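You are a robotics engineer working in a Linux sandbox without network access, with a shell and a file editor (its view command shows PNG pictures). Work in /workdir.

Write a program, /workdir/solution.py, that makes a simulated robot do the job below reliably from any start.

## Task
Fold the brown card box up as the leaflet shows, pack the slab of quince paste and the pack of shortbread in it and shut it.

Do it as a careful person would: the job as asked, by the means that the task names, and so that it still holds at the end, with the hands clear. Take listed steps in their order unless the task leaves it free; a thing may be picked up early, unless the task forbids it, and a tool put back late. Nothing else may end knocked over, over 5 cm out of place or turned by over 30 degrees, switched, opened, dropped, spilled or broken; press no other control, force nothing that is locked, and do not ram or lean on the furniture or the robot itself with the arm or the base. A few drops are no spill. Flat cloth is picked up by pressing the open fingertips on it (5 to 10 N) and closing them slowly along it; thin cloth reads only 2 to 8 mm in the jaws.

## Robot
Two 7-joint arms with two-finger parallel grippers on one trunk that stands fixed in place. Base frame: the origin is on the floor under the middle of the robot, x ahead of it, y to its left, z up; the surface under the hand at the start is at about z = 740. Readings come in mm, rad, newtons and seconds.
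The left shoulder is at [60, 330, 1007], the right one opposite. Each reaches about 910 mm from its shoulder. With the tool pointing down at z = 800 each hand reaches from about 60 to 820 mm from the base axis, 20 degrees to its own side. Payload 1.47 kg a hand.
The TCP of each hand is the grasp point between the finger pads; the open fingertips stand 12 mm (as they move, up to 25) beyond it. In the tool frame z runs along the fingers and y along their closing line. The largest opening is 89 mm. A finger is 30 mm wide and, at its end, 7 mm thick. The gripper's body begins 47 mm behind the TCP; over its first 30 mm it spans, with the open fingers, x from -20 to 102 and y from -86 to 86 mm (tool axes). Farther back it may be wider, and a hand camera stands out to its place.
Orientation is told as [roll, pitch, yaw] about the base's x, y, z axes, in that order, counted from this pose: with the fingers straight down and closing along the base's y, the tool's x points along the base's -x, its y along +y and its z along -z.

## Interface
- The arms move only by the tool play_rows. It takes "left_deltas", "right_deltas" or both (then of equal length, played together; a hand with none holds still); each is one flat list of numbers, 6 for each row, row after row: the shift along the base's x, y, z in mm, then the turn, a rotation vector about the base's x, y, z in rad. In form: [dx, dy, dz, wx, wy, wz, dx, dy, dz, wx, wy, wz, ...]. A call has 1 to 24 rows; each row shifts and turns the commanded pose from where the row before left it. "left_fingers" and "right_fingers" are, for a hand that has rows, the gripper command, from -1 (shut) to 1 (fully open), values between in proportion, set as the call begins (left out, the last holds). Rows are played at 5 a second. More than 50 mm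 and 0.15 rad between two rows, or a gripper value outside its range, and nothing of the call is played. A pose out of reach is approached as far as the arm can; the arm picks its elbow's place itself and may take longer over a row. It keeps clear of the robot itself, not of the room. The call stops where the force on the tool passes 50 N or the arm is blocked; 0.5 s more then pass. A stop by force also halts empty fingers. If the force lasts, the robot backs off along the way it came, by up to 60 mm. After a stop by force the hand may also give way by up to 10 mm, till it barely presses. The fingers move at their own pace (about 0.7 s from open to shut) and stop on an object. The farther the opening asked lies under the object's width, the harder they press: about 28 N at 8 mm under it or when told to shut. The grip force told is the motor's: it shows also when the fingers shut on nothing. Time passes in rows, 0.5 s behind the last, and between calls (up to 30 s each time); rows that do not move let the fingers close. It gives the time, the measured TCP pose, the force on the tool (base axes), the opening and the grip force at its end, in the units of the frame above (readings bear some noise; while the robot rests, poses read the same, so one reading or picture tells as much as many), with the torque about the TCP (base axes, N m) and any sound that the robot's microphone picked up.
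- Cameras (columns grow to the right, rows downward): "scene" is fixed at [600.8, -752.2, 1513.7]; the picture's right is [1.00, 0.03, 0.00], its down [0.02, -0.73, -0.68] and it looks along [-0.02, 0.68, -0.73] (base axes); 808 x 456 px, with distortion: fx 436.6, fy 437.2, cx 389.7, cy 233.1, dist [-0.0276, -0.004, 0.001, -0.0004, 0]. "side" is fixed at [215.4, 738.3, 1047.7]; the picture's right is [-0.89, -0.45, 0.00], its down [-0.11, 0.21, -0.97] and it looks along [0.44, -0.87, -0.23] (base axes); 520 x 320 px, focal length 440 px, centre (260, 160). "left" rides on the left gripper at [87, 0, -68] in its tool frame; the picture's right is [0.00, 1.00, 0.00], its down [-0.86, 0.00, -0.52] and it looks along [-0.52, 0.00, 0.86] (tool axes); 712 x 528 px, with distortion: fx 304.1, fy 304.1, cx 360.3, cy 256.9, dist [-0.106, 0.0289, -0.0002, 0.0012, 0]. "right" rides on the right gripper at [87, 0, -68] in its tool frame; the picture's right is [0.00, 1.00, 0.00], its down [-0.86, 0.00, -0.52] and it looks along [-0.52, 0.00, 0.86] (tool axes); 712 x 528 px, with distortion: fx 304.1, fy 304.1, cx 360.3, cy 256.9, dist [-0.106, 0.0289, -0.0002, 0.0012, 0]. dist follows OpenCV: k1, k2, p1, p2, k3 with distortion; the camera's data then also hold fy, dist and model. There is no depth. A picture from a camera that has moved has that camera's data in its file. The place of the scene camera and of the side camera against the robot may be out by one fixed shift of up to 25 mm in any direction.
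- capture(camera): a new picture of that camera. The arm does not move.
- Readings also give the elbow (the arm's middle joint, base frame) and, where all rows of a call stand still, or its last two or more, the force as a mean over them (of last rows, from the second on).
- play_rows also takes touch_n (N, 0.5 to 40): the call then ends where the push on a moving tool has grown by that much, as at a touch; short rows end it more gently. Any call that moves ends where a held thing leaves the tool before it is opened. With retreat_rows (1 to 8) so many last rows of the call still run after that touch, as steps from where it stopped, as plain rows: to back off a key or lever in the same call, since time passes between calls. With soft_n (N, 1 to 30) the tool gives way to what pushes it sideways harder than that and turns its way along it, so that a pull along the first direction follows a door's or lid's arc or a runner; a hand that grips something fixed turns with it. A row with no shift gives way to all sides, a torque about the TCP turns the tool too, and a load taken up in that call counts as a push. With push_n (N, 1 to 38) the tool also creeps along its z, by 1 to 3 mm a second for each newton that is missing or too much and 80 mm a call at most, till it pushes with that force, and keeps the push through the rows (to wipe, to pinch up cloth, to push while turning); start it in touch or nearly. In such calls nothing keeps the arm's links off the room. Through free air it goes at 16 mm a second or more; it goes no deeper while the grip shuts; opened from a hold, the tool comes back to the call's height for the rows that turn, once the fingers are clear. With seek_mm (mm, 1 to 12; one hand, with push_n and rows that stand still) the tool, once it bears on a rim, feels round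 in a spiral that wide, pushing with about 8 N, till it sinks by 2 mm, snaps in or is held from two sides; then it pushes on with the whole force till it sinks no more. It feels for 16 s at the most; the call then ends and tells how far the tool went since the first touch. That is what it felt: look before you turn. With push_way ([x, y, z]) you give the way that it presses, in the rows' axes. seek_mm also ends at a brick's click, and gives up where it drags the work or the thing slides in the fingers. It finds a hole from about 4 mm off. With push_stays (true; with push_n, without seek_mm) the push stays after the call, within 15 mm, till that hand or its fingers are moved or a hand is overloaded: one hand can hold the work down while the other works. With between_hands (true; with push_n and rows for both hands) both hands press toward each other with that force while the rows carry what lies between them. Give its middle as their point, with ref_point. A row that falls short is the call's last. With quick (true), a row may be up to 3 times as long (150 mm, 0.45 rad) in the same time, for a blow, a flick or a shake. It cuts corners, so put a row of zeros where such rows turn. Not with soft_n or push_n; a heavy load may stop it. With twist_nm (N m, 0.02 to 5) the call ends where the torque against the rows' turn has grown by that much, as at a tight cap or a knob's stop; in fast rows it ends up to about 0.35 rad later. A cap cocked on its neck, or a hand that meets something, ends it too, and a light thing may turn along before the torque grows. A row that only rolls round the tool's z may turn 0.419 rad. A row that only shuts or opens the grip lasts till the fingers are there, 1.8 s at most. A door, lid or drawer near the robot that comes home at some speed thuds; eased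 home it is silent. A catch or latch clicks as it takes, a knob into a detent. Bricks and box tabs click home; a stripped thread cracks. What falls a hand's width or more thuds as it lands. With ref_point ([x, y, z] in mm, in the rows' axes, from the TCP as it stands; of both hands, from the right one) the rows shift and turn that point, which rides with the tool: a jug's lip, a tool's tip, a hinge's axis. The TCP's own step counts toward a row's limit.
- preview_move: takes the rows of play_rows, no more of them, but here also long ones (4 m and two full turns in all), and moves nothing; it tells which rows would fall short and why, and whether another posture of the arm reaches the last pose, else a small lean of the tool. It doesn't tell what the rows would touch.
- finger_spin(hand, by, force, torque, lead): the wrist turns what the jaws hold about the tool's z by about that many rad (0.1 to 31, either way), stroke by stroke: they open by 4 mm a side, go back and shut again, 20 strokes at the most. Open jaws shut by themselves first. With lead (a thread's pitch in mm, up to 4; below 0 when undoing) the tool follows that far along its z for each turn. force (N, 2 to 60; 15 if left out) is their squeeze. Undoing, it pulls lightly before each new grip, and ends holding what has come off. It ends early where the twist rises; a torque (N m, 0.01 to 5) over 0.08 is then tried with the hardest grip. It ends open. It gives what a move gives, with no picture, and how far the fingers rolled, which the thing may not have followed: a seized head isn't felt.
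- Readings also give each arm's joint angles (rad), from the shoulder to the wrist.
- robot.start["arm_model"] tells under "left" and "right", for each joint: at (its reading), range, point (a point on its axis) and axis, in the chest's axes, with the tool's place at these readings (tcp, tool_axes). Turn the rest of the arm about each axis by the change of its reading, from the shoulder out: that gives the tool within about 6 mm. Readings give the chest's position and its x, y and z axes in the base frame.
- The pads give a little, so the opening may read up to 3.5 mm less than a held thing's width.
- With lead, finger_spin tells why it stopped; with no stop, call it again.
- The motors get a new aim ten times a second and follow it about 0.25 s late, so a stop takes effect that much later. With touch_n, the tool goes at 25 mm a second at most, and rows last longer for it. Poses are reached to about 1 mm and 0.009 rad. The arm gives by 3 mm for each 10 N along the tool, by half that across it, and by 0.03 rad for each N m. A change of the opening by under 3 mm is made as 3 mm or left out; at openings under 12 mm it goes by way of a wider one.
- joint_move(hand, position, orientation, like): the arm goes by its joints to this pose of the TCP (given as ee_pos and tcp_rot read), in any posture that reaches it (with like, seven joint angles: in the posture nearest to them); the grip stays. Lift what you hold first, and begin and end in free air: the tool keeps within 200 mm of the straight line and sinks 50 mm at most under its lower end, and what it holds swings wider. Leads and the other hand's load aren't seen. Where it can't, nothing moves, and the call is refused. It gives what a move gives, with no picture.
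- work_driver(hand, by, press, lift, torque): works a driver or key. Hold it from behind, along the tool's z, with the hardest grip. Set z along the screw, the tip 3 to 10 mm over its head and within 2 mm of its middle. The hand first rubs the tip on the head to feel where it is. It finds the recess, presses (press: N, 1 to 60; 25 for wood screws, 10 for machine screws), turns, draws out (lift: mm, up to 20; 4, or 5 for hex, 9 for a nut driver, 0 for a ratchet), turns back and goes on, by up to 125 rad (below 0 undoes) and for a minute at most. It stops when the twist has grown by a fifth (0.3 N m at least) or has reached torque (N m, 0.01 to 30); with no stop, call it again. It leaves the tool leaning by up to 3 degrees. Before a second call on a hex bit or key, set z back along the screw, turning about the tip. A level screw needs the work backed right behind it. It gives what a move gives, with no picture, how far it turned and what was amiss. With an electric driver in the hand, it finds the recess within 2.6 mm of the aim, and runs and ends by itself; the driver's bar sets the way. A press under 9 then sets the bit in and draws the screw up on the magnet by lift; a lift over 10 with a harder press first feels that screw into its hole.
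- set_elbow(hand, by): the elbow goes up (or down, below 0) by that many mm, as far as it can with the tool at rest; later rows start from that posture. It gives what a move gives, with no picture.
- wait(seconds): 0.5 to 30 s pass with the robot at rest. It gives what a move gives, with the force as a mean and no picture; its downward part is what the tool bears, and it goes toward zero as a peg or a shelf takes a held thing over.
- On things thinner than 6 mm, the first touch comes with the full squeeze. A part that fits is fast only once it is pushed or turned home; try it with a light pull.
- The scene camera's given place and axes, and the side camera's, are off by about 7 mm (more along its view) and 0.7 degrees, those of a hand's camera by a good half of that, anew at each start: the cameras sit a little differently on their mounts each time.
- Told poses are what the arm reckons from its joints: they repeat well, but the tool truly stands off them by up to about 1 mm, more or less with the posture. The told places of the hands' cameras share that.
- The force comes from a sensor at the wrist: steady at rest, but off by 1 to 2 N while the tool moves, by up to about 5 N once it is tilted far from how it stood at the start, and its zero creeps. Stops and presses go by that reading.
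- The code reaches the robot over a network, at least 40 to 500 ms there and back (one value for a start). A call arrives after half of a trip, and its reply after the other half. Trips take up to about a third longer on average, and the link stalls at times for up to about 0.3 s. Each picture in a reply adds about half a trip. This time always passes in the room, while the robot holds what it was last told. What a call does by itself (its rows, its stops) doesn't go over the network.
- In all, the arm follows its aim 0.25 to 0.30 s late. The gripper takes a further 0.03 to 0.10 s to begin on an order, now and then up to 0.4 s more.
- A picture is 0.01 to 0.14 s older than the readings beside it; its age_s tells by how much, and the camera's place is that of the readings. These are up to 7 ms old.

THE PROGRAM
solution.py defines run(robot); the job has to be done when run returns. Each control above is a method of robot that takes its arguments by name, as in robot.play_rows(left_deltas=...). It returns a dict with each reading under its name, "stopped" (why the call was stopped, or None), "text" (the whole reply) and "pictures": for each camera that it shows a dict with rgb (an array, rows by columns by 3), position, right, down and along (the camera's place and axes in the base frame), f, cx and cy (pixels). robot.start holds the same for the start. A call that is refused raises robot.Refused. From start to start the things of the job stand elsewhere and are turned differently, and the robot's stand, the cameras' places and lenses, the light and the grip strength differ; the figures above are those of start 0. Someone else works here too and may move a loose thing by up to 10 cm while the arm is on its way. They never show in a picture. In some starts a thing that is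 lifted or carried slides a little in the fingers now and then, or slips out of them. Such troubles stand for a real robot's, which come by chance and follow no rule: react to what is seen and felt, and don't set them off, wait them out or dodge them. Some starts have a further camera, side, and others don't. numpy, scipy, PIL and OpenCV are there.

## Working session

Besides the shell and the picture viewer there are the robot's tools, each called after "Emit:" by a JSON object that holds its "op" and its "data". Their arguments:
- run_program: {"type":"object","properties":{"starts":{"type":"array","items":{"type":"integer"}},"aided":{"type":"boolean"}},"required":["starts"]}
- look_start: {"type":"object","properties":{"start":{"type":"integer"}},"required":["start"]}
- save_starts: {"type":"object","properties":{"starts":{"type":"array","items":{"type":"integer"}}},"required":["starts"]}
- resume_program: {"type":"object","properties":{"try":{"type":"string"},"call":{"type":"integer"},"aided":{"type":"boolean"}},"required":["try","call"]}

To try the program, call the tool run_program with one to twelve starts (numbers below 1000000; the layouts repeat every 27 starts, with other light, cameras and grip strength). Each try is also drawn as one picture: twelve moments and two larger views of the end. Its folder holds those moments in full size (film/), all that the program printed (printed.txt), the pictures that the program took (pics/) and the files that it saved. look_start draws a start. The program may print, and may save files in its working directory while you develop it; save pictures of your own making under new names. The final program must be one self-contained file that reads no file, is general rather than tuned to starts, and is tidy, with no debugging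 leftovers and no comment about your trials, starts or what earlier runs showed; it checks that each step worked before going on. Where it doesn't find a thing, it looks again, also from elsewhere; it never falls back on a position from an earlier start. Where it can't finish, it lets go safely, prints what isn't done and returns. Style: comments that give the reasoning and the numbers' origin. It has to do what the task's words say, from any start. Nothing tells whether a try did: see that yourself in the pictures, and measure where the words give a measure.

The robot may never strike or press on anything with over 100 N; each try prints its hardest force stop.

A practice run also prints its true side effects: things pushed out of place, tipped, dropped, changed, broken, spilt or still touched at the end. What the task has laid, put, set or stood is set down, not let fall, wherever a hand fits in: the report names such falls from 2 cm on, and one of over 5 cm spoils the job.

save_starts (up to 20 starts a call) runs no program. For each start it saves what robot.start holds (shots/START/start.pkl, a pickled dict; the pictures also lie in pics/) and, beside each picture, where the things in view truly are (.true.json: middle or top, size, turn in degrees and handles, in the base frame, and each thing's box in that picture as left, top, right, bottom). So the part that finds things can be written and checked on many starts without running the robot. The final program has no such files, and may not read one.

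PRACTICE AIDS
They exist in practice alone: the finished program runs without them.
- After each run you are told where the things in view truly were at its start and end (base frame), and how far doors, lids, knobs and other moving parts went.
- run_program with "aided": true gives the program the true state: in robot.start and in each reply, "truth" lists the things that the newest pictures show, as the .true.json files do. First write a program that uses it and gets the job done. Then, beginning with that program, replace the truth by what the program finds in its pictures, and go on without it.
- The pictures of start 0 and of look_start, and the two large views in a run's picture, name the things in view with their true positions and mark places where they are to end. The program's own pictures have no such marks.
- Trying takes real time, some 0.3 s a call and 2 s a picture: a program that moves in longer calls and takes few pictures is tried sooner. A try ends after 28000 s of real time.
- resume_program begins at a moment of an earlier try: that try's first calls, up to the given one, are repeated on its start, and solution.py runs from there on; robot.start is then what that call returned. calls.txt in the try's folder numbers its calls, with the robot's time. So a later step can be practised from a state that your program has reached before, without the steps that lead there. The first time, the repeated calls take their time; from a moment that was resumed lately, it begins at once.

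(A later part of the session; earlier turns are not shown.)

Emit:
{"op": "run_program", "data": {"starts": [108,112,125]}}

```text
start 108: the program ran to its end; ended at 973 s after 367 calls; force stops 0; side effects: none; picture: runs/074_start108/film.png
truly, at the start (base frame, mm): brown card box middle [608.0, -78.0, 741.0], turned 7.0 degrees; slab of quince paste middle [622.0, -420.0, 748.0], turned -53.0 degrees; brown card box inside top [608.0, -76.0, 743.0], turned 7.0 degrees; pack of shortbread middle [656.0, 320.0, 748.0], turned -168.0 degrees
truly, at the end (base frame, mm): brown card box middle [562.0, -111.0, 741.0], turned -2.0 degrees; slab of quince paste middle [564.0, -141.0, 751.0], turned -1.0 degrees; brown card box inside top [562.0, -109.0, 743.0], turned -2.0 degrees; pack of shortbread middle [566.0, -73.0, 751.0], turned 179.0 degrees; brown card box wall top middle [560.0, -194.0, 797.0], turned to 81.5 degrees (shut 90.0, open 0.0); brown card box front wall middle [560.0, -198.0, 769.0], turned to 89.5 degrees (shut 90.0, open 0.0); brown card box inner wall middle [560.0, -190.0, 770.0], turned to 97.6 degrees (shut 90.0, open 0.0); brown card box left front ear middle [503.0, -192.0, 769.0], turned to 89.6 degrees (shut 90.0, open 0.0); brown card box lid flap middle [560.0, -186.0, 771.0], turned to 86.9 degrees (shut 90.0, open 0.0); brown card box right front ear middle [617.0, -196.0, 769.0], turned to 89.6 degrees (shut 90.0, open 0.0); brown card box lid middle [563.0, -104.0, 795.0], turned to 93.0 degrees (shut 90.0, open 0.0); brown card box left side middle [476.0, -108.0, 769.0], turned to 89.4 degrees (shut 90.0, open 0.0); brown card box left lid wing middle [481.0, -104.0, 774.0], turned to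 91.0 degrees (shut 90.0, open 0.0); brown card box right lid wing middle [644.0, -109.0, 774.0], turned to 91.5 degrees (shut 90.0, open 0.0); brown card box right side middle [649.0, -113.0, 769.0], turned to 89.4 degrees (shut 90.0, open 0.0); brown card box back wall middle [565.0, -23.0, 769.0], turned to 88.0 degrees (shut 90.0, open 0.0)
truly, parts that move: brown card box lid flap turns from 90 (shut) to 0 (open) degrees: 0 at the start, -0.1 to 106.7 on the way, 86.9 at the end; brown card box left lid wing turns from 90 (shut) to 0 (open) degrees: 0 at the start, 0 to 152.5 on the way, 91 at the end; brown card box lid turns from 90 (shut) to 0 (open) degrees: 0 at the start, -0.4 to 93 on the way, 93 at the end; brown card box right lid wing turns from 90 (shut) to 0 (open) degrees: 0 at the start, 0 to 153.5 on the way, 91.5 at the end; brown card box left front ear turns from 90 (shut) to 0 (open) degrees: -0 at the start, -3.4 to 148.6 on the way, 89.6 at the end; brown card box inner wall turns from 90 (shut) to 0 (open) degrees: -0 at the start, -0.6 to 108 on the way, 97.6 at the end; brown card box wall top turns from 90 (shut) to 0 (open) degrees: -0 at the start, -0 to 98 on the way, 81.5 at the end; brown card box front wall turns from 90 (shut) to 0 (open) degrees: -0 at the start, -0 to 92 on the way, 89.5 at the end
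The box is folded, packed and shut.

start 112: the program ran to its end; ended at 920 s after 388 calls; force stops 0; side effects: none; picture: runs/074_start112/film.png
truly, at the start (base frame, mm): brown card box middle [572.0, -260.0, 741.0], turned 3.0 degrees; slab of quince paste middle [491.0, -586.0, 748.0], turned 100.0 degrees; brown card box inside top [572.0, -258.0, 743.0], turned 3.0 degrees; pack of shortbread middle [462.0, 196.0, 748.0], turned -32.0 degrees; brown card box left lid wing middle [456.0, -40.0, 741.0], turned to 0.0 degrees (shut 90.0, open 0.0); brown card box left back ear middle [452.0, -154.0, 741.0], turned to 0.0 degrees (shut 90.0, open 0.0); brown card box lid middle [560.0, -37.0, 741.0], turned to 0.0 degrees (shut 90.0, open 0.0); brown card box lid flap middle [554.0, 67.0, 741.0], turned to 0.0 degrees (shut 90.0, open 0.0); brown card box left front ear middle [465.0, -379.0, 741.0], turned to -0.0 degrees (shut 90.0, open 0.0); brown card box back wall middle [566.0, -146.0, 741.0], turned to -0.0 degrees (shut 90.0, open 0.0); brown card box left side middle [458.0, -267.0, 741.0], turned to -0.0 degrees (shut 90.0, open 0.0); brown card box inner wall middle [583.0, -435.0, 741.0], turned to -0.0 degrees (shut 90.0, open 0.0); brown card box wall top middle [581.0, -405.0, 741.0], turned to -0.0 degrees (shut 90.0, open 0.0); brown card box front wall middle [579.0, -374.0, 741.0], turned to -0.0 degrees (shut 90.0, open 0.0); brown card box right lid wing middle [663.0, -28.0, 741.0], turned to 0.0 degrees (shut 90.0, open 0.0); brown card box right back ear middle [680.0, -141.0, 741.0], turned to 0.0 degrees (shut 90.0, open 0.0)
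truly, at the end (base frame, mm): brown card box middle [456.0, -122.0, 741.0], turned -1.0 degrees; slab of quince paste middle [458.0, -154.0, 751.0], turned 178.0 degrees; brown card box inside top [456.0, -120.0, 743.0], turned -1.0 degrees; pack of shortbread middle [458.0, -83.0, 751.0], turned -2.0 degrees; brown card box wall top middle [454.0, -206.0, 797.0], turned to 81.6 degrees (shut 90.0, open 0.0); brown card box front wall middle [454.0, -209.0, 769.0], turned to 89.5 degrees (shut 90.0, open 0.0); brown card box inner wall middle [454.0, -202.0, 770.0], turned to 97.6 degrees (shut 90.0, open 0.0); brown card box left front ear middle [397.0, -204.0, 769.0], turned to 89.6 degrees (shut 90.0, open 0.0); brown card box lid flap middle [454.0, -198.0, 770.0], turned to 86.8 degrees (shut 90.0, open 0.0); brown card box right front ear middle [511.0, -207.0, 769.0], turned to 89.6 degrees (shut 90.0, open 0.0); brown card box lid middle [456.0, -115.0, 795.0], turned to 93.1 degrees (shut 90.0, open 0.0); brown card box left side middle [369.0, -120.0, 769.0], turned to 89.4 degrees (shut 90.0, open 0.0); brown card box left lid wing middle [375.0, -117.0, 773.0], turned to 92.5 degrees (shut 90.0, open 0.0); brown card box right lid wing middle [537.0, -120.0, 773.0], turned to 91.8 degrees (shut 90.0, open 0.0); brown card box right side middle [543.0, -124.0, 769.0], turned to 89.4 degrees (shut 90.0, open 0.0); brown card box back wall middle [458.0, -35.0, 769.0], turned to 88.2 degrees (shut 90.0, open 0.0)
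truly, parts that move: brown card box left lid wing turns from 90 (shut) to 0 (open) degrees: 0 at the start, 0 to 154.8 on the way, 92.5 at the end; brown card box left back ear turns from 90 (shut) to 0 (open) degrees: 0 at the start, -3.2 to 149.8 on the way, 89.5 at the end; brown card box lid turns from 90 (shut) to 0 (open) degrees: 0 at the start, -0.8 to 93.1 on the way, 93.1 at the end; brown card box lid flap turns from 90 (shut) to 0 (open) degrees: 0 at the start, 0 to 106.4 on the way, 86.8 at the end; brown card box left front ear turns from 90 (shut) to 0 (open) degrees: -0 at the start, -3.3 to 143.2 on the way, 89.6 at the end; brown card box back wall turns from 90 (shut) to 0 (open) degrees: -0 at the start, -1.4 to 90.4 on the way, 88.2 at the end; brown card box left side turns from 90 (shut) to 0 (open) degrees: -0 at the start, -0 to 136.2 on the way, 89.4 at the end; brown card box inner wall turns from 90 (shut) to 0 (open) degrees: -0 at the start, -0.6 to 109.3 on the way, 97.6 at the end
The box is folded, packed and shut.

start 125: the program ran to its end; ended at 881 s after 353 calls; force stops 0; side effects: none; picture: runs/074_start125/film.png
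truly, at the start (base frame, mm): brown card box middle [559.0, -123.0, 741.0], turned 1.0 degrees; slab of quince paste middle [694.0, -493.0, 748.0], turned 51.0 degrees; brown card box inside top [559.0, -121.0, 743.0], turned 1.0 degrees; pack of shortbread middle [600.0, 328.0, 748.0], turned 31.0 degrees; brown card box left front ear middle [448.0, -239.0, 741.0], turned to -0.0 degrees (shut 90.0, open 0.0); brown card box left side middle [445.0, -126.0, 741.0], turned to -0.0 degrees (shut 90.0, open 0.0); brown card box front wall middle [562.0, -237.0, 741.0], turned to -0.0 degrees (shut 90.0, open 0.0); brown card box left lid wing middle [450.0, 101.0, 741.0], turned to 0.0 degrees (shut 90.0, open 0.0); brown card box wall top middle [563.0, -268.0, 741.0], turned to -0.0 degrees (shut 90.0, open 0.0); brown card box left back ear middle [442.0, -14.0, 741.0], turned to 0.0 degrees (shut 90.0, open 0.0); brown card box inner wall middle [564.0, -299.0, 741.0], turned to -0.0 degrees (shut 90.0, open 0.0); brown card box lid middle [553.0, 100.0, 741.0], turned to 0.0 degrees (shut 90.0, open 0.0); brown card box back wall middle [556.0, -9.0, 741.0], turned to -0.0 degrees (shut 90.0, open 0.0); brown card box right front ear middle [676.0, -233.0, 741.0], turned to -0.0 degrees (shut 90.0, open 0.0); brown card box lid flap middle [551.0, 204.0, 741.0], turned to 0.0 degrees (shut 90.0, open 0.0); brown card box right side middle [673.0, -120.0, 741.0], turned to -0.0 degrees (shut 90.0, open 0.0)
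truly, at the end (base frame, mm): brown card box middle [518.0, -116.0, 741.0], turned -2.0 degrees; slab of quince paste middle [522.0, -141.0, 751.0], turned -1.0 degrees; brown card box inside top [518.0, -114.0, 743.0], turned -2.0 degrees; pack of shortbread middle [521.0, -78.0, 751.0], turned 0.0 degrees; brown card box wall top middle [516.0, -199.0, 797.0], turned to 81.3 degrees (shut 90.0, open 0.0); brown card box front wall middle [516.0, -203.0, 769.0], turned to 89.5 degrees (shut 90.0, open 0.0); brown card box inner wall middle [516.0, -196.0, 770.0], turned to 97.9 degrees (shut 90.0, open 0.0); brown card box left front ear middle [459.0, -198.0, 769.0], turned to 89.6 degrees (shut 90.0, open 0.0); brown card box lid flap middle [516.0, -191.0, 773.0], turned to 87.5 degrees (shut 90.0, open 0.0); brown card box right front ear middle [574.0, -201.0, 769.0], turned to 89.6 degrees (shut 90.0, open 0.0); brown card box lid middle [519.0, -109.0, 796.0], turned to 92.3 degrees (shut 90.0, open 0.0); brown card box left lid wing middle [437.0, -110.0, 775.0], turned to 91.7 degrees (shut 90.0, open 0.0); brown card box left side middle [432.0, -114.0, 769.0], turned to 89.3 degrees (shut 90.0, open 0.0); brown card box right lid wing middle [600.0, -114.0, 775.0], turned to 92.1 degrees (shut 90.0, open 0.0); brown card box right side middle [605.0, -118.0, 769.0], turned to 89.3 degrees (shut 90.0, open 0.0); brown card box back wall middle [521.0, -28.0, 769.0], turned to 87.8 degrees (shut 90.0, open 0.0)
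truly, parts that move: brown card box left front ear turns from 90 (shut) to 0 (open) degrees: -0 at the start, -4 to 143.4 on the way, 89.6 at the end; brown card box left side turns from 90 (shut) to 0 (open) degrees: -0 at the start, -0 to 136.6 on the way, 89.3 at the end; brown card box front wall turns from 90 (shut) to 0 (open) degrees: -0 at the start, -0 to 91.4 on the way, 89.5 at the end; brown card box left lid wing turns from 90 (shut) to 0 (open) degrees: 0 at the start, 0 to 153.7 on the way, 91.7 at the end; brown card box wall top turns from 90 (shut) to 0 (open) degrees: -0 at the start, -0.1 to 93.1 on the way, 81.3 at the end; brown card box left back ear turns from 90 (shut) to 0 (open) degrees: 0 at the start, -4 to 149.5 on the way, 89.9 at the end; brown card box inner wall turns from 90 (shut) to 0 (open) degrees: -0 at the start, -0.8 to 107.8 on the way, 97.9 at the end; brown card box lid turns from 90 (shut) to 0 (open) degrees: 0 at the start, -0.4 to 92.3 on the way, 92.3 at the end
The box is folded, packed and shut.
```

View /workdir/runs/074_start108/film.png

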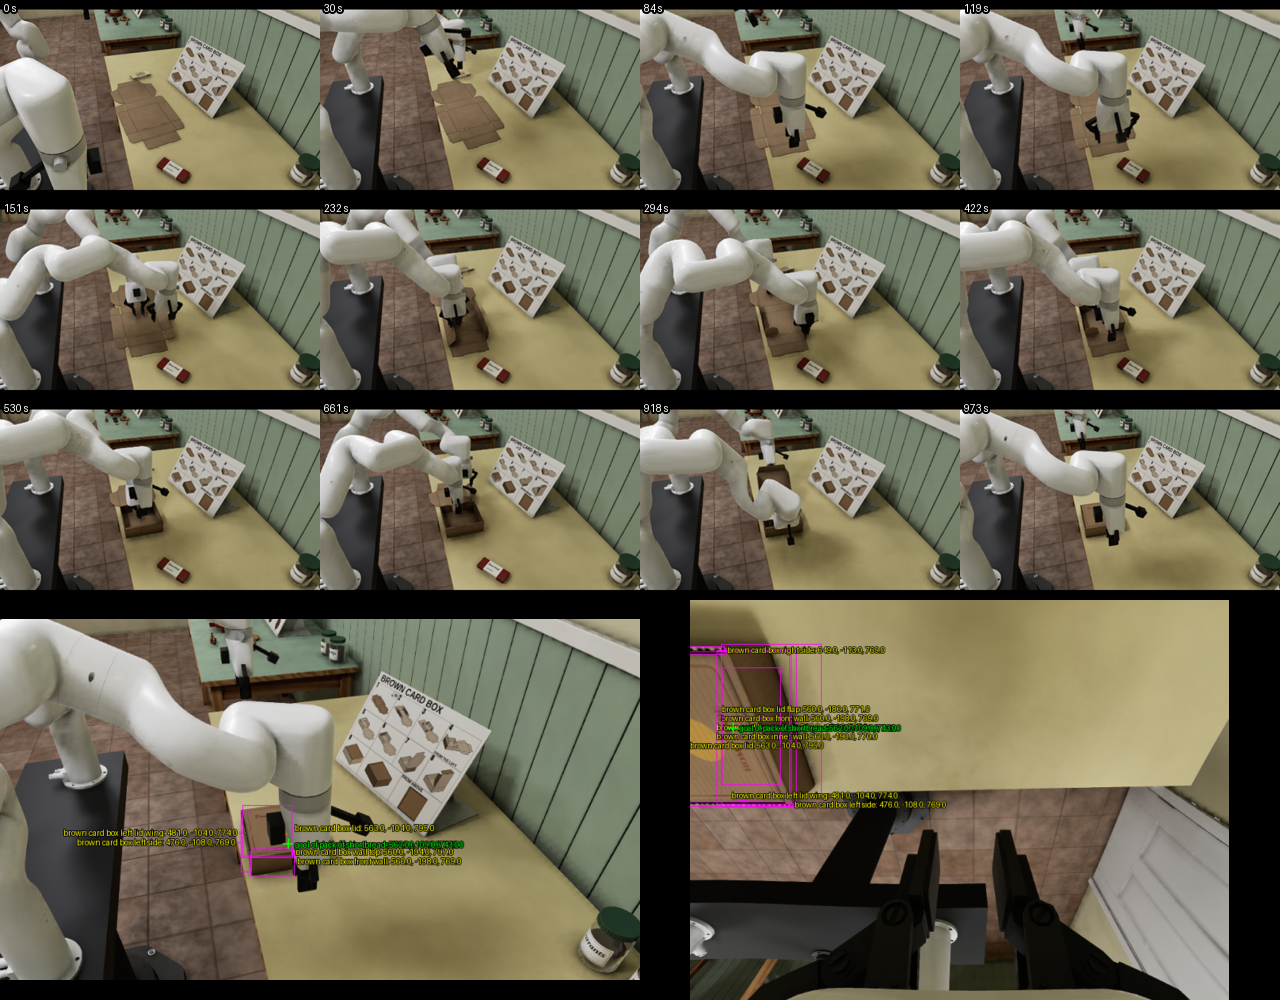

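```bash
cd /workdir; for s in 108 112 125; do echo == $s; ls runs/074_start$s | tr '\n' ' '; grep -c . runs/074_start$s/calls.txt; grep -i "stop\|slip\|left the\|thud" runs/074_start$s/calls.txt | grep -v "as was asked" | cut -c1-220 | head; done; head -5 runs/074_start108/calls.txt | cut -c1-200
```

```text
== 108
calls.txt film film.png pics printed.txt solution.py 367
== 112
calls.txt film film.png pics printed.txt solution.py 388
== 125
calls.txt film film.png pics printed.txt solution.py 353
1 2.5 s play_rows
2 6.6 s joint_move
3 9.8 s play_rows
4 14.1 s joint_move
5 15.3 s play_rows
```

Emit:
{"op": "run_program", "data": {"starts": [109,110,111,114,115,116,120]}}

```text
start 109: the program ran to its end; ended at 932 s after 390 calls; force stops 1, the hardest at 50 N; side effects: none; picture: runs/075_start109/film.png
truly, at the start (base frame, mm): brown card box middle [572.0, -37.0, 741.0], turned -7.0 degrees; slab of quince paste middle [650.0, -476.0, 748.0], turned 33.0 degrees; brown card box inside top [572.0, -36.0, 743.0], turned -7.0 degrees; pack of shortbread middle [545.0, 409.0, 748.0], turned -76.0 degrees; brown card box left front ear middle [444.0, -135.0, 741.0], turned to -0.0 degrees (shut 90.0, open 0.0); brown card box left back ear middle [472.0, 88.0, 741.0], turned to 0.0 degrees (shut 90.0, open 0.0); brown card box left lid wing middle [497.0, 200.0, 741.0], turned to 0.0 degrees (shut 90.0, open 0.0); brown card box inner wall middle [550.0, -212.0, 741.0], turned to -0.0 degrees (shut 90.0, open 0.0); brown card box wall top middle [553.0, -182.0, 741.0], turned to -0.0 degrees (shut 90.0, open 0.0); brown card box front wall middle [557.0, -151.0, 741.0], turned to -0.0 degrees (shut 90.0, open 0.0); brown card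 box left side middle [458.0, -23.0, 741.0], turned to -0.0 degrees (shut 90.0, open 0.0); brown card box back wall middle [586.0, 76.0, 741.0], turned to -0.0 degrees (shut 90.0, open 0.0); brown card box lid middle [599.0, 184.0, 741.0], turned to 0.0 degrees (shut 90.0, open 0.0); brown card box lid flap middle [612.0, 288.0, 741.0], turned to 0.0 degrees (shut 90.0, open 0.0); brown card box right front ear middle [671.0, -163.0, 741.0], turned to -0.0 degrees (shut 90.0, open 0.0); brown card box right lid wing middle [702.0, 175.0, 741.0], turned to 0.0 degrees (shut 90.0, open 0.0)
truly, at the end (base frame, mm): brown card box middle [515.0, -117.0, 741.0], turned -1.0 degrees; slab of quince paste middle [517.0, -149.0, 751.0], turned -1.0 degrees; brown card box inside top [515.0, -116.0, 743.0], turned -1.0 degrees; pack of shortbread middle [518.0, -79.0, 751.0], turned -1.0 degrees; brown card box wall top middle [514.0, -201.0, 797.0], turned to 81.7 degrees (shut 90.0, open 0.0); brown card box front wall middle [514.0, -204.0, 769.0], turned to 89.5 degrees (shut 90.0, open 0.0); brown card box left front ear middle [456.0, -199.0, 769.0], turned to 89.6 degrees (shut 90.0, open 0.0); brown card box inner wall middle [514.0, -197.0, 770.0], turned to 97.5 degrees (shut 90.0, open 0.0); brown card box lid flap middle [514.0, -193.0, 770.0], turned to 88.0 degrees (shut 90.0, open 0.0); brown card box right front ear middle [571.0, -202.0, 769.0], turned to 89.6 degrees (shut 90.0, open 0.0); brown card box lid middle [516.0, -111.0, 795.0], turned to 92.1 degrees (shut 90.0, open 0.0); brown card box left lid wing middle [434.0, -113.0, 773.0], turned to 91.6 degrees (shut 90.0, open 0.0); brown card box left side middle [429.0, -116.0, 769.0], turned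 to 89.4 degrees (shut 90.0, open 0.0); brown card box right lid wing middle [597.0, -116.0, 773.0], turned to 91.7 degrees (shut 90.0, open 0.0); brown card box right side middle [602.0, -119.0, 769.0], turned to 89.4 degrees (shut 90.0, open 0.0); brown card box back wall middle [517.0, -30.0, 769.0], turned to 89.2 degrees (shut 90.0, open 0.0)
truly, parts that move: brown card box left front ear turns from 90 (shut) to 0 (open) degrees: -0 at the start, -2.7 to 148 on the way, 89.6 at the end; brown card box left back ear turns from 90 (shut) to 0 (open) degrees: 0 at the start, -2.7 to 150 on the way, 89.6 at the end; brown card box left lid wing turns from 90 (shut) to 0 (open) degrees: 0 at the start, 0 to 153.2 on the way, 91.6 at the end; brown card box inner wall turns from 90 (shut) to 0 (open) degrees: -0 at the start, -0.3 to 108 on the way, 97.5 at the end; brown card box wall top turns from 90 (shut) to 0 (open) degrees: -0 at the start, -0 to 97.9 on the way, 81.7 at the end; brown card box front wall turns from 90 (shut) to 0 (open) degrees: -0 at the start, -0 to 92.3 on the way, 89.5 at the end; brown card box left side turns from 90 (shut) to 0 (open) degrees: -0 at the start, -0 to 135.8 on the way, 89.4 at the end; brown card box back wall turns from 90 (shut) to 0 (open) degrees: -0 at the start, -3.9 to 90.5 on the way, 89.2 at the end
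The box is folded, packed and shut.

start 110: the program ran to its end; ended at 145 s after 57 calls; force stops 0; side effects: none; picture: runs/075_start110/film.png
truly, at the start (base frame, mm): brown card box middle [645.0, 9.0, 741.0], turned 34.0 degrees; slab of quince paste middle [696.0, -336.0, 748.0], turned -7.0 degrees; brown card box inside top [644.0, 10.0, 743.0], turned 34.0 degrees; pack of shortbread middle [682.0, 365.0, 748.0], turned 0.0 degrees; brown card box left front ear middle [613.0, -148.0, 741.0], turned to -0.0 degrees (shut 90.0, open 0.0); brown card box left side middle [550.0, -55.0, 741.0], turned to -0.0 degrees (shut 90.0, open 0.0); brown card box wall top middle [726.0, -112.0, 741.0], turned to -0.0 degrees (shut 90.0, open 0.0); brown card box front wall middle [708.0, -86.0, 741.0], turned to -0.0 degrees (shut 90.0, open 0.0); brown card box inner wall middle [742.0, -137.0, 741.0], turned to -0.0 degrees (shut 90.0, open 0.0); brown card box left back ear middle [488.0, 39.0, 741.0], turned to 0.0 degrees (shut 90.0, open 0.0); brown card box back wall middle [582.0, 104.0, 741.0], turned to -0.0 degrees (shut 90.0, open 0.0); brown card box right front ear middle [802.0, -22.0, 741.0], turned to -0.0 degrees (shut 90.0, open 0.0)
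truly, at the end (base frame, mm): brown card box middle [645.0, 9.0, 741.0], turned 34.0 degrees; slab of quince paste middle [730.0, -376.0, 748.0], turned -7.0 degrees; brown card box inside top [644.0, 10.0, 743.0], turned 34.0 degrees; pack of shortbread middle [682.0, 365.0, 748.0], turned 0.0 degrees; brown card box lid flap middle [464.0, 281.0, 741.0], turned to -0.0 degrees (shut 90.0, open 0.0); brown card box lid middle [521.0, 195.0, 741.0], turned to 0.0 degrees (shut 90.0, open 0.0); brown card box right lid wing middle [606.0, 255.0, 741.0], turned to 0.0 degrees (shut 90.0, open 0.0); brown card box left lid wing middle [433.0, 140.0, 741.0], turned to 0.0 degrees (shut 90.0, open 0.0); brown card box left front ear middle [613.0, -148.0, 741.0], turned to -0.0 degrees (shut 90.0, open 0.0); brown card box back wall middle [582.0, 104.0, 741.0], turned to -0.0 degrees (shut 90.0, open 0.0); brown card box right back ear middle [678.0, 166.0, 741.0], turned to 0.0 degrees (shut 90.0, open 0.0); brown card box left side middle [550.0, -55.0, 741.0], turned to -0.0 degrees (shut 90.0, open 0.0); brown card box left back ear middle [488.0, 39.0, 741.0], turned to 0.0 degrees (shut 90.0, open 0.0)
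truly, parts that move: brown card box left front ear turns from 90 (shut) to 0 (open) degrees: -0 at the start, -0 to -0 on the way, -0 at the end; brown card box left side turns from 90 (shut) to 0 (open) degrees: -0 at the start, -0 to -0 on the way, -0 at the end; brown card box wall top turns from 90 (shut) to 0 (open) degrees: -0 at the start, -0 to -0 on the way, -0 at the end; brown card box front wall turns from 90 (shut) to 0 (open) degrees: -0 at the start, -0 to -0 on the way, -0 at the end; brown card box inner wall turns from 90 (shut) to 0 (open) degrees: -0 at the start, -0 to -0 on the way, -0 at the end; brown card box left back ear turns from 90 (shut) to 0 (open) degrees: 0 at the start, 0 to 0 on the way, 0 at the end; brown card box back wall turns from 90 (shut) to 0 (open) degrees: -0 at the start, -0 to -0 on the way, -0 at the end; brown card box right front ear turns from 90 (shut) to 0 (open) degrees: -0 at the start, -0 to -0 on the way, -0 at the end
Stopped, for the blank could not be slid to the work place. Not done: slide the blank into reach; fold the sides up; fold the ears in; roll the front wall over; raise the back wall; fold the wings and the flap; pack the quince paste; pack the shortbread; shut the lid

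start 111: the program ran to its end; ended at 935 s after 385 calls; force stops 0; side effects: none; picture: runs/075_start111/film.png
truly, at the start (base frame, mm): brown card box middle [613.0, -29.0, 741.0], turned -7.0 degrees; slab of quince paste middle [636.0, -435.0, 748.0], turned 22.0 degrees; brown card box inside top [613.0, -28.0, 743.0], turned -7.0 degrees; pack of shortbread middle [639.0, 388.0, 748.0], turned 81.0 degrees; brown card box lid flap middle [650.0, 296.0, 741.0], turned to 0.0 degrees (shut 90.0, open 0.0); brown card box lid middle [638.0, 193.0, 741.0], turned to 0.0 degrees (shut 90.0, open 0.0); brown card box left lid wing middle [536.0, 208.0, 741.0], turned to 0.0 degrees (shut 90.0, open 0.0); brown card box left front ear middle [487.0, -128.0, 741.0], turned to -0.0 degrees (shut 90.0, open 0.0); brown card box right lid wing middle [741.0, 184.0, 741.0], turned to 0.0 degrees (shut 90.0, open 0.0); brown card box back wall middle [626.0, 84.0, 741.0], turned to -0.0 degrees (shut 90.0, open 0.0); brown card box left back ear middle [512.0, 95.0, 741.0], turned to 0.0 degrees (shut 90.0, open 0.0); brown card box left side middle [499.0, -16.0, 741.0], turned to -0.0 degrees (shut 90.0, open 0.0); brown card box wall top middle [596.0, -174.0, 741.0], turned to -0.0 degrees (shut 90.0, open 0.0); brown card box inner wall middle [593.0, -204.0, 741.0], turned to -0.0 degrees (shut 90.0, open 0.0); brown card box front wall middle [600.0, -143.0, 741.0], turned to -0.0 degrees (shut 90.0, open 0.0); brown card box right back ear middle [739.0, 70.0, 741.0], turned to 0.0 degrees (shut 90.0, open 0.0)
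truly, at the end (base frame, mm): brown card box middle [561.0, -108.0, 741.0], turned -4.0 degrees; slab of quince paste middle [560.0, -139.0, 751.0], turned -3.0 degrees; brown card box inside top [561.0, -107.0, 743.0], turned -4.0 degrees; pack of shortbread middle [566.0, -70.0, 751.0], turned -3.0 degrees; brown card box wall top middle [556.0, -192.0, 797.0], turned to 81.0 degrees (shut 90.0, open 0.0); brown card box front wall middle [556.0, -195.0, 769.0], turned to 89.6 degrees (shut 90.0, open 0.0); brown card box left front ear middle [498.0, -188.0, 769.0], turned to 89.6 degrees (shut 90.0, open 0.0); brown card box inner wall middle [556.0, -188.0, 770.0], turned to 98.2 degrees (shut 90.0, open 0.0); brown card box lid flap middle [556.0, -184.0, 769.0], turned to 88.6 degrees (shut 90.0, open 0.0); brown card box right front ear middle [613.0, -195.0, 769.0], turned to 89.6 degrees (shut 90.0, open 0.0); brown card box lid middle [562.0, -103.0, 794.0], turned to 91.7 degrees (shut 90.0, open 0.0); brown card box left lid wing middle [480.0, -101.0, 773.0], turned to 91.4 degrees (shut 90.0, open 0.0); brown card box left side middle [475.0, -103.0, 769.0], turned to 89.4 degrees (shut 90.0, open 0.0); brown card box right lid wing middle [642.0, -111.0, 773.0], turned to 92.6 degrees (shut 90.0, open 0.0); brown card box right side middle [648.0, -114.0, 769.0], turned to 89.4 degrees (shut 90.0, open 0.0); brown card box back wall middle [567.0, -22.0, 769.0], turned to 89.9 degrees (shut 90.0, open 0.0)
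truly, parts that move: brown card box lid flap turns from 90 (shut) to 0 (open) degrees: 0 at the start, 0 to 109.6 on the way, 88.6 at the end; brown card box lid turns from 90 (shut) to 0 (open) degrees: 0 at the start, -0.4 to 91.7 on the way, 91.7 at the end; brown card box left lid wing turns from 90 (shut) to 0 (open) degrees: 0 at the start, 0 to 153 on the way, 91.4 at the end; brown card box left front ear turns from 90 (shut) to 0 (open) degrees: -0 at the start, -1.5 to 143.7 on the way, 89.6 at the end; brown card box right lid wing turns from 90 (shut) to 0 (open) degrees: 0 at the start, 0 to 155.2 on the way, 92.6 at the end; brown card box back wall turns from 90 (shut) to 0 (open) degrees: -0 at the start, -2.4 to 90.4 on the way, 89.9 at the end; brown card box left back ear turns from 90 (shut) to 0 (open) degrees: 0 at the start, -1.5 to 154.2 on the way, 89.6 at the end; brown card box left side turns from 90 (shut) to 0 (open) degrees: -0 at the start, -0 to 135.1 on the way, 89.4 at the end
The box is folded, packed and shut.

start 114: the program ran to its end; ended at 1150 s after 448 calls; force stops 1, the hardest at 50 N; side effects: none; picture: runs/075_start114/film.png
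truly, at the start (base frame, mm): brown card box middle [647.0, -84.0, 741.0], turned 39.0 degrees; slab of quince paste middle [766.0, -441.0, 748.0], turned 172.0 degrees; brown card box inside top [646.0, -82.0, 743.0], turned 39.0 degrees; pack of shortbread middle [647.0, 301.0, 748.0], turned 156.0 degrees
truly, at the end (base frame, mm): brown card box middle [553.0, -126.0, 741.0], turned -6.0 degrees; slab of quince paste middle [553.0, -158.0, 751.0], turned 174.0 degrees; brown card box inside top [553.0, -124.0, 743.0], turned -6.0 degrees; pack of shortbread middle [559.0, -88.0, 751.0], turned 174.0 degrees; brown card box wall top middle [543.0, -209.0, 797.0], turned to 81.2 degrees (shut 90.0, open 0.0); brown card box front wall middle [543.0, -212.0, 769.0], turned to 89.6 degrees (shut 90.0, open 0.0); brown card box left front ear middle [486.0, -202.0, 769.0], turned to 89.6 degrees (shut 90.0, open 0.0); brown card box inner wall middle [544.0, -205.0, 770.0], turned to 98.0 degrees (shut 90.0, open 0.0); brown card box lid flap middle [544.0, -201.0, 769.0], turned to 88.0 degrees (shut 90.0, open 0.0); brown card box right front ear middle [601.0, -215.0, 769.0], turned to 89.6 degrees (shut 90.0, open 0.0); brown card box lid middle [553.0, -120.0, 794.0], turned to 92.1 degrees (shut 90.0, open 0.0); brown card box left lid wing middle [472.0, -114.0, 773.0], turned to 92.2 degrees (shut 90.0, open 0.0); brown card box left side middle [466.0, -116.0, 769.0], turned to 89.4 degrees (shut 90.0, open 0.0); brown card box right lid wing middle [633.0, -132.0, 773.0], turned to 93.6 degrees (shut 90.0, open 0.0); brown card box right side middle [639.0, -135.0, 769.0], turned to 89.4 degrees (shut 90.0, open 0.0); brown card box back wall middle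 [562.0, -40.0, 769.0], turned to 89.6 degrees (shut 90.0, open 0.0)
truly, parts that move: brown card box lid flap turns from 90 (shut) to 0 (open) degrees: 0 at the start, -0.1 to 107.8 on the way, 88 at the end; brown card box right lid wing turns from 90 (shut) to 0 (open) degrees: 0 at the start, 0 to 156.7 on the way, 93.6 at the end; brown card box lid turns from 90 (shut) to 0 (open) degrees: -0 at the start, -0.4 to 92.1 on the way, 92.1 at the end; brown card box left side turns from 90 (shut) to 0 (open) degrees: 0 at the start, 0 to 135.6 on the way, 89.4 at the end; brown card box left front ear turns from 90 (shut) to 0 (open) degrees: -0 at the start, -2.3 to 147.5 on the way, 89.6 at the end; brown card box left back ear turns from 90 (shut) to 0 (open) degrees: 0 at the start, -2.3 to 150 on the way, 89.6 at the end; brown card box inner wall turns from 90 (shut) to 0 (open) degrees: -0 at the start, -1.3 to 109.6 on the way, 98 at the end; brown card box wall top turns from 90 (shut) to 0 (open) degrees: -0 at the start, -0 to 98 on the way, 81.2 at the end
The box is folded, packed and shut.

start 115: the program ran to its end; ended at 899 s after 367 calls; force stops 0; side effects: none; picture: runs/075_start115/film.png
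truly, at the start (base frame, mm): brown card box middle [602.0, -91.0, 741.0], turned -15.0 degrees; slab of quince paste middle [611.0, -453.0, 748.0], turned -56.0 degrees; brown card box inside top [603.0, -89.0, 743.0], turned -15.0 degrees; pack of shortbread middle [721.0, 307.0, 748.0], turned -8.0 degrees; brown card box left front ear middle [463.0, -170.0, 741.0], turned to -0.0 degrees (shut 90.0, open 0.0); brown card box inner wall middle [557.0, -260.0, 741.0], turned to -0.0 degrees (shut 90.0, open 0.0); brown card box wall top middle [565.0, -231.0, 741.0], turned to -0.0 degrees (shut 90.0, open 0.0); brown card box front wall middle [573.0, -201.0, 741.0], turned to -0.0 degrees (shut 90.0, open 0.0); brown card box left side middle [492.0, -61.0, 741.0], turned to -0.0 degrees (shut 90.0, open 0.0); brown card box right front ear middle [683.0, -229.0, 741.0], turned to -0.0 degrees (shut 90.0, open 0.0); brown card box left back ear middle [521.0, 47.0, 741.0], turned to 0.0 degrees (shut 90.0, open 0.0)
truly, at the end (base frame, mm): brown card box middle [556.0, -120.0, 741.0], turned -4.0 degrees; slab of quince paste middle [557.0, -150.0, 751.0], turned -3.0 degrees; brown card box inside top [556.0, -119.0, 743.0], turned -4.0 degrees; pack of shortbread middle [561.0, -83.0, 751.0], turned -3.0 degrees; brown card box wall top middle [551.0, -204.0, 797.0], turned to 80.9 degrees (shut 90.0, open 0.0); brown card box front wall middle [550.0, -207.0, 769.0], turned to 89.6 degrees (shut 90.0, open 0.0); brown card box inner wall middle [551.0, -200.0, 770.0], turned to 98.2 degrees (shut 90.0, open 0.0); brown card box left front ear middle [493.0, -200.0, 769.0], turned to 89.6 degrees (shut 90.0, open 0.0); brown card box lid flap middle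 [551.0, -195.0, 770.0], turned to 86.4 degrees (shut 90.0, open 0.0); brown card box right front ear middle [608.0, -207.0, 769.0], turned to 89.6 degrees (shut 90.0, open 0.0); brown card box lid middle [556.0, -113.0, 795.0], turned to 93.4 degrees (shut 90.0, open 0.0); brown card box left side middle [469.0, -115.0, 769.0], turned to 89.5 degrees (shut 90.0, open 0.0); brown card box left lid wing middle [475.0, -111.0, 773.0], turned to 91.3 degrees (shut 90.0, open 0.0); brown card box right lid wing middle [637.0, -121.0, 773.0], turned to 92.4 degrees (shut 90.0, open 0.0); brown card box right side middle [642.0, -126.0, 769.0], turned to 89.5 degrees (shut 90.0, open 0.0); brown card box back wall middle [561.0, -33.0, 769.0], turned to 87.8 degrees (shut 90.0, open 0.0)
truly, parts that move: brown card box left front ear turns from 90 (shut) to 0 (open) degrees: -0 at the start, -1.2 to 143.6 on the way, 89.6 at the end; brown card box inner wall turns from 90 (shut) to 0 (open) degrees: -0 at the start, -0 to 109.7 on the way, 98.2 at the end; brown card box wall top turns from 90 (shut) to 0 (open) degrees: -0 at the start, -0 to 97.6 on the way, 80.9 at the end; brown card box front wall turns from 90 (shut) to 0 (open) degrees: -0 at the start, -0.1 to 91.9 on the way, 89.6 at the end; brown card box left side turns from 90 (shut) to 0 (open) degrees: -0 at the start, -0 to 134.9 on the way, 89.5 at the end; brown card box right front ear turns from 90 (shut) to 0 (open) degrees: -0 at the start, -3.3 to 142.9 on the way, 89.6 at the end; brown card box left back ear turns from 90 (shut) to 0 (open) degrees: 0 at the start, -1.2 to 149.3 on the way, 89.8 at the end; brown card box left lid wing turns from 90 (shut) to 0 (open) degrees: 0 at the start, 0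 to 153 on the way, 91.3 at the end
The box is folded, packed and shut.

start 116: the program ran to its end; ended at 1076 s after 392 calls; force stops 0; side effects: none; picture: runs/075_start116/film.png
truly, at the start (base frame, mm): brown card box middle [653.0, -19.0, 741.0], turned 10.0 degrees; slab of quince paste middle [645.0, -413.0, 748.0], turned 92.0 degrees; brown card box inside top [652.0, -17.0, 743.0], turned 10.0 degrees; pack of shortbread middle [622.0, 402.0, 748.0], turned 103.0 degrees; brown card box left front ear middle [560.0, -149.0, 741.0], turned to -0.0 degrees (shut 90.0, open 0.0); brown card box left lid wing middle [512.0, 187.0, 741.0], turned to 0.0 degrees (shut 90.0, open 0.0); brown card box left side middle [540.0, -39.0, 741.0], turned to -0.0 degrees (shut 90.0, open 0.0); brown card box left back ear middle [521.0, 72.0, 741.0], turned to 0.0 degrees (shut 90.0, open 0.0); brown card box lid middle [614.0, 201.0, 741.0], turned to 0.0 degrees (shut 90.0, open 0.0); brown card box lid flap middle [597.0, 304.0, 741.0], turned to 0.0 degrees (shut 90.0, open 0.0); brown card box front wall middle [672.0, -132.0, 741.0], turned to -0.0 degrees (shut 90.0, open 0.0); brown card box wall top middle [678.0, -162.0, 741.0], turned to -0.0 degrees (shut 90.0, open 0.0); brown card box inner wall middle [683.0, -192.0, 741.0], turned to -0.0 degrees (shut 90.0, open 0.0); brown card box back wall middle [633.0, 94.0, 741.0], turned to -0.0 degrees (shut 90.0, open 0.0); brown card box right lid wing middle [716.0, 222.0, 741.0], turned to 0.0 degrees (shut 90.0, open 0.0)
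truly, at the end (base frame, mm): brown card box middle [558.0, -117.0, 741.0], turned -2.0 degrees; slab of quince paste middle [559.0, -149.0, 751.0], turned 178.0 degrees; brown card box inside top [558.0, -116.0, 743.0], turned -2.0 degrees; pack of shortbread middle [562.0, -79.0, 751.0], turned 178.0 degrees; brown card box wall top middle [555.0, -201.0, 797.0], turned to 81.2 degrees (shut 90.0, open 0.0); brown card box front wall middle [555.0, -204.0, 769.0], turned to 89.6 degrees (shut 90.0, open 0.0); brown card box left front ear middle [497.0, -198.0, 769.0], turned to 89.6 degrees (shut 90.0, open 0.0); brown card box inner wall middle [555.0, -197.0, 770.0], turned to 97.9 degrees (shut 90.0, open 0.0); brown card box lid flap middle [555.0, -193.0, 771.0], turned to 86.9 degrees (shut 90.0, open 0.0); brown card box right front ear middle [612.0, -203.0, 769.0], turned to 89.6 degrees (shut 90.0, open 0.0); brown card box lid middle [559.0, -111.0, 795.0], turned to 93.0 degrees (shut 90.0, open 0.0); brown card box left side middle [472.0, -114.0, 769.0], turned to 89.4 degrees (shut 90.0, open 0.0); brown card box left lid wing middle [477.0, -110.0, 774.0], turned to 91.5 degrees (shut 90.0, open 0.0); brown card box right lid wing middle [639.0, -117.0, 774.0], turned to 92.5 degrees (shut 90.0, open 0.0); brown card box right side middle [645.0, -121.0, 769.0], turned to 89.4 degrees (shut 90.0, open 0.0); brown card box back wall middle [562.0, -30.0, 769.0], turned to 88.0 degrees (shut 90.0, open 0.0)
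truly, parts that move: brown card box left front ear turns from 90 (shut) to 0 (open) degrees: -0 at the start, -2.5 to 147.9 on the way, 89.6 at the end; brown card box left lid wing turns from 90 (shut) to 0 (open) degrees: 0 at the start, 0 to 153.1 on the way, 91.5 at the end; brown card box left side turns from 90 (shut) to 0 (open) degrees: -0 at the start, -0 to 135.7 on the way, 89.4 at the end; brown card box left back ear turns from 90 (shut) to 0 (open) degrees: 0 at the start, -2.5 to 149.5 on the way, 89.5 at the end; brown card box lid turns from 90 (shut) to 0 (open) degrees: 0 at the start, -0.8 to 93 on the way, 93 at the end; brown card box lid flap turns from 90 (shut) to 0 (open) degrees: 0 at the start, 0 to 108.9 on the way, 86.9 at the end; brown card box front wall turns from 90 (shut) to 0 (open) degrees: -0 at the start, -0 to 92.5 on the way, 89.6 at the end; brown card box wall top turns from 90 (shut) to 0 (open) degrees: -0 at the start, -0 to 96.2 on the way, 81.2 at the end
The box is folded, packed and shut.

start 120: the program ran to its end; ended at 985 s after 420 calls; force stops 0; side effects: none; picture: runs/075_start120/film.png
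truly, at the start (base frame, mm): brown card box middle [643.0, 41.0, 741.0], turned 1.0 degrees; slab of quince paste middle [827.0, -310.0, 748.0], turned 92.0 degrees; brown card box inside top [643.0, 43.0, 743.0], turned 1.0 degrees; pack of shortbread middle [592.0, 476.0, 748.0], turned -51.0 degrees; brown card box left back ear middle [526.0, 151.0, 741.0], turned to 0.0 degrees (shut 90.0, open 0.0); brown card box left lid wing middle [534.0, 265.0, 741.0], turned to 0.0 degrees (shut 90.0, open 0.0); brown card box left side middle [528.0, 38.0, 741.0], turned to -0.0 degrees (shut 90.0, open 0.0); brown card box back wall middle [640.0, 155.0, 741.0], turned to -0.0 degrees (shut 90.0, open 0.0); brown card box lid middle [637.0, 264.0, 741.0], turned to 0.0 degrees (shut 90.0, open 0.0); brown card box left front ear middle [531.0, -74.0, 741.0], turned to -0.0 degrees (shut 90.0, open 0.0); brown card box lid flap middle [635.0, 369.0, 741.0], turned to 0.0 degrees (shut 90.0, open 0.0)
truly, at the end (base frame, mm): brown card box middle [562.0, -118.0, 741.0], turned -2.0 degrees; slab of quince paste middle [564.0, -142.0, 751.0], turned 179.0 degrees; brown card box inside top [562.0, -116.0, 743.0], turned -2.0 degrees; pack of shortbread middle [564.0, -79.0, 751.0], turned -2.0 degrees; brown card box wall top middle [559.0, -201.0, 797.0], turned to 81.0 degrees (shut 90.0, open 0.0); brown card box front wall middle [559.0, -204.0, 769.0], turned to 89.6 degrees (shut 90.0, open 0.0); brown card box inner wall middle [559.0, -197.0, 770.0], turned to 98.2 degrees (shut 90.0, open 0.0); brown card box left front ear middle [502.0, -199.0, 769.0], turned to 89.6 degrees (shut 90.0, open 0.0); brown card box lid flap middle [560.0, -193.0, 769.0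], turned to 86.5 degrees (shut 90.0, open 0.0); brown card box right front ear middle [617.0, -203.0, 769.0], turned to 89.6 degrees (shut 90.0, open 0.0); brown card box lid middle [562.0, -111.0, 794.0], turned to 93.4 degrees (shut 90.0, open 0.0); brown card box left side middle [475.0, -115.0, 769.0], turned to 89.5 degrees (shut 90.0, open 0.0); brown card box left lid wing middle [481.0, -111.0, 773.0], turned to 92.1 degrees (shut 90.0, open 0.0); brown card box right side middle [649.0, -120.0, 769.0], turned to 89.5 degrees (shut 90.0, open 0.0); brown card box right lid wing middle [644.0, -116.0, 773.0], turned to 91.3 degrees (shut 90.0, open 0.0); leaflet middle [905.0, 175.0, 873.0], turned -90.0 degrees
truly, parts that move: brown card box left back ear turns from 90 (shut) to 0 (open) degrees: 0 at the start, -2.8 to 150.7 on the way, 89.7 at the end; brown card box left lid wing turns from 90 (shut) to 0 (open) degrees: 0 at the start, 0 to 154.2 on the way, 92.1 at the end; brown card box left side turns from 90 (shut) to 0 (open) degrees: -0 at the start, -0 to 135.9 on the way, 89.5 at the end; brown card box back wall turns from 90 (shut) to 0 (open) degrees: -0 at the start, -3.7 to 90.5 on the way, 88.2 at the end; brown card box lid turns from 90 (shut) to 0 (open) degrees: 0 at the start, -0.4 to 93.4 on the way, 93.4 at the end; brown card box left front ear turns from 90 (shut) to 0 (open) degrees: -0 at the start, -2.8 to 143 on the way, 89.6 at the end; brown card box lid flap turns from 90 (shut) to 0 (open) degrees: 0 at the start, 0 to 107.3 on the way, 86.5 at the end; brown card box inner wall turns from 90 (shut) to 0 (open) degrees: -0 at the start, -0 to 109.5 on the way, 98.2 at the end
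The box is folded, packed and shut.
```

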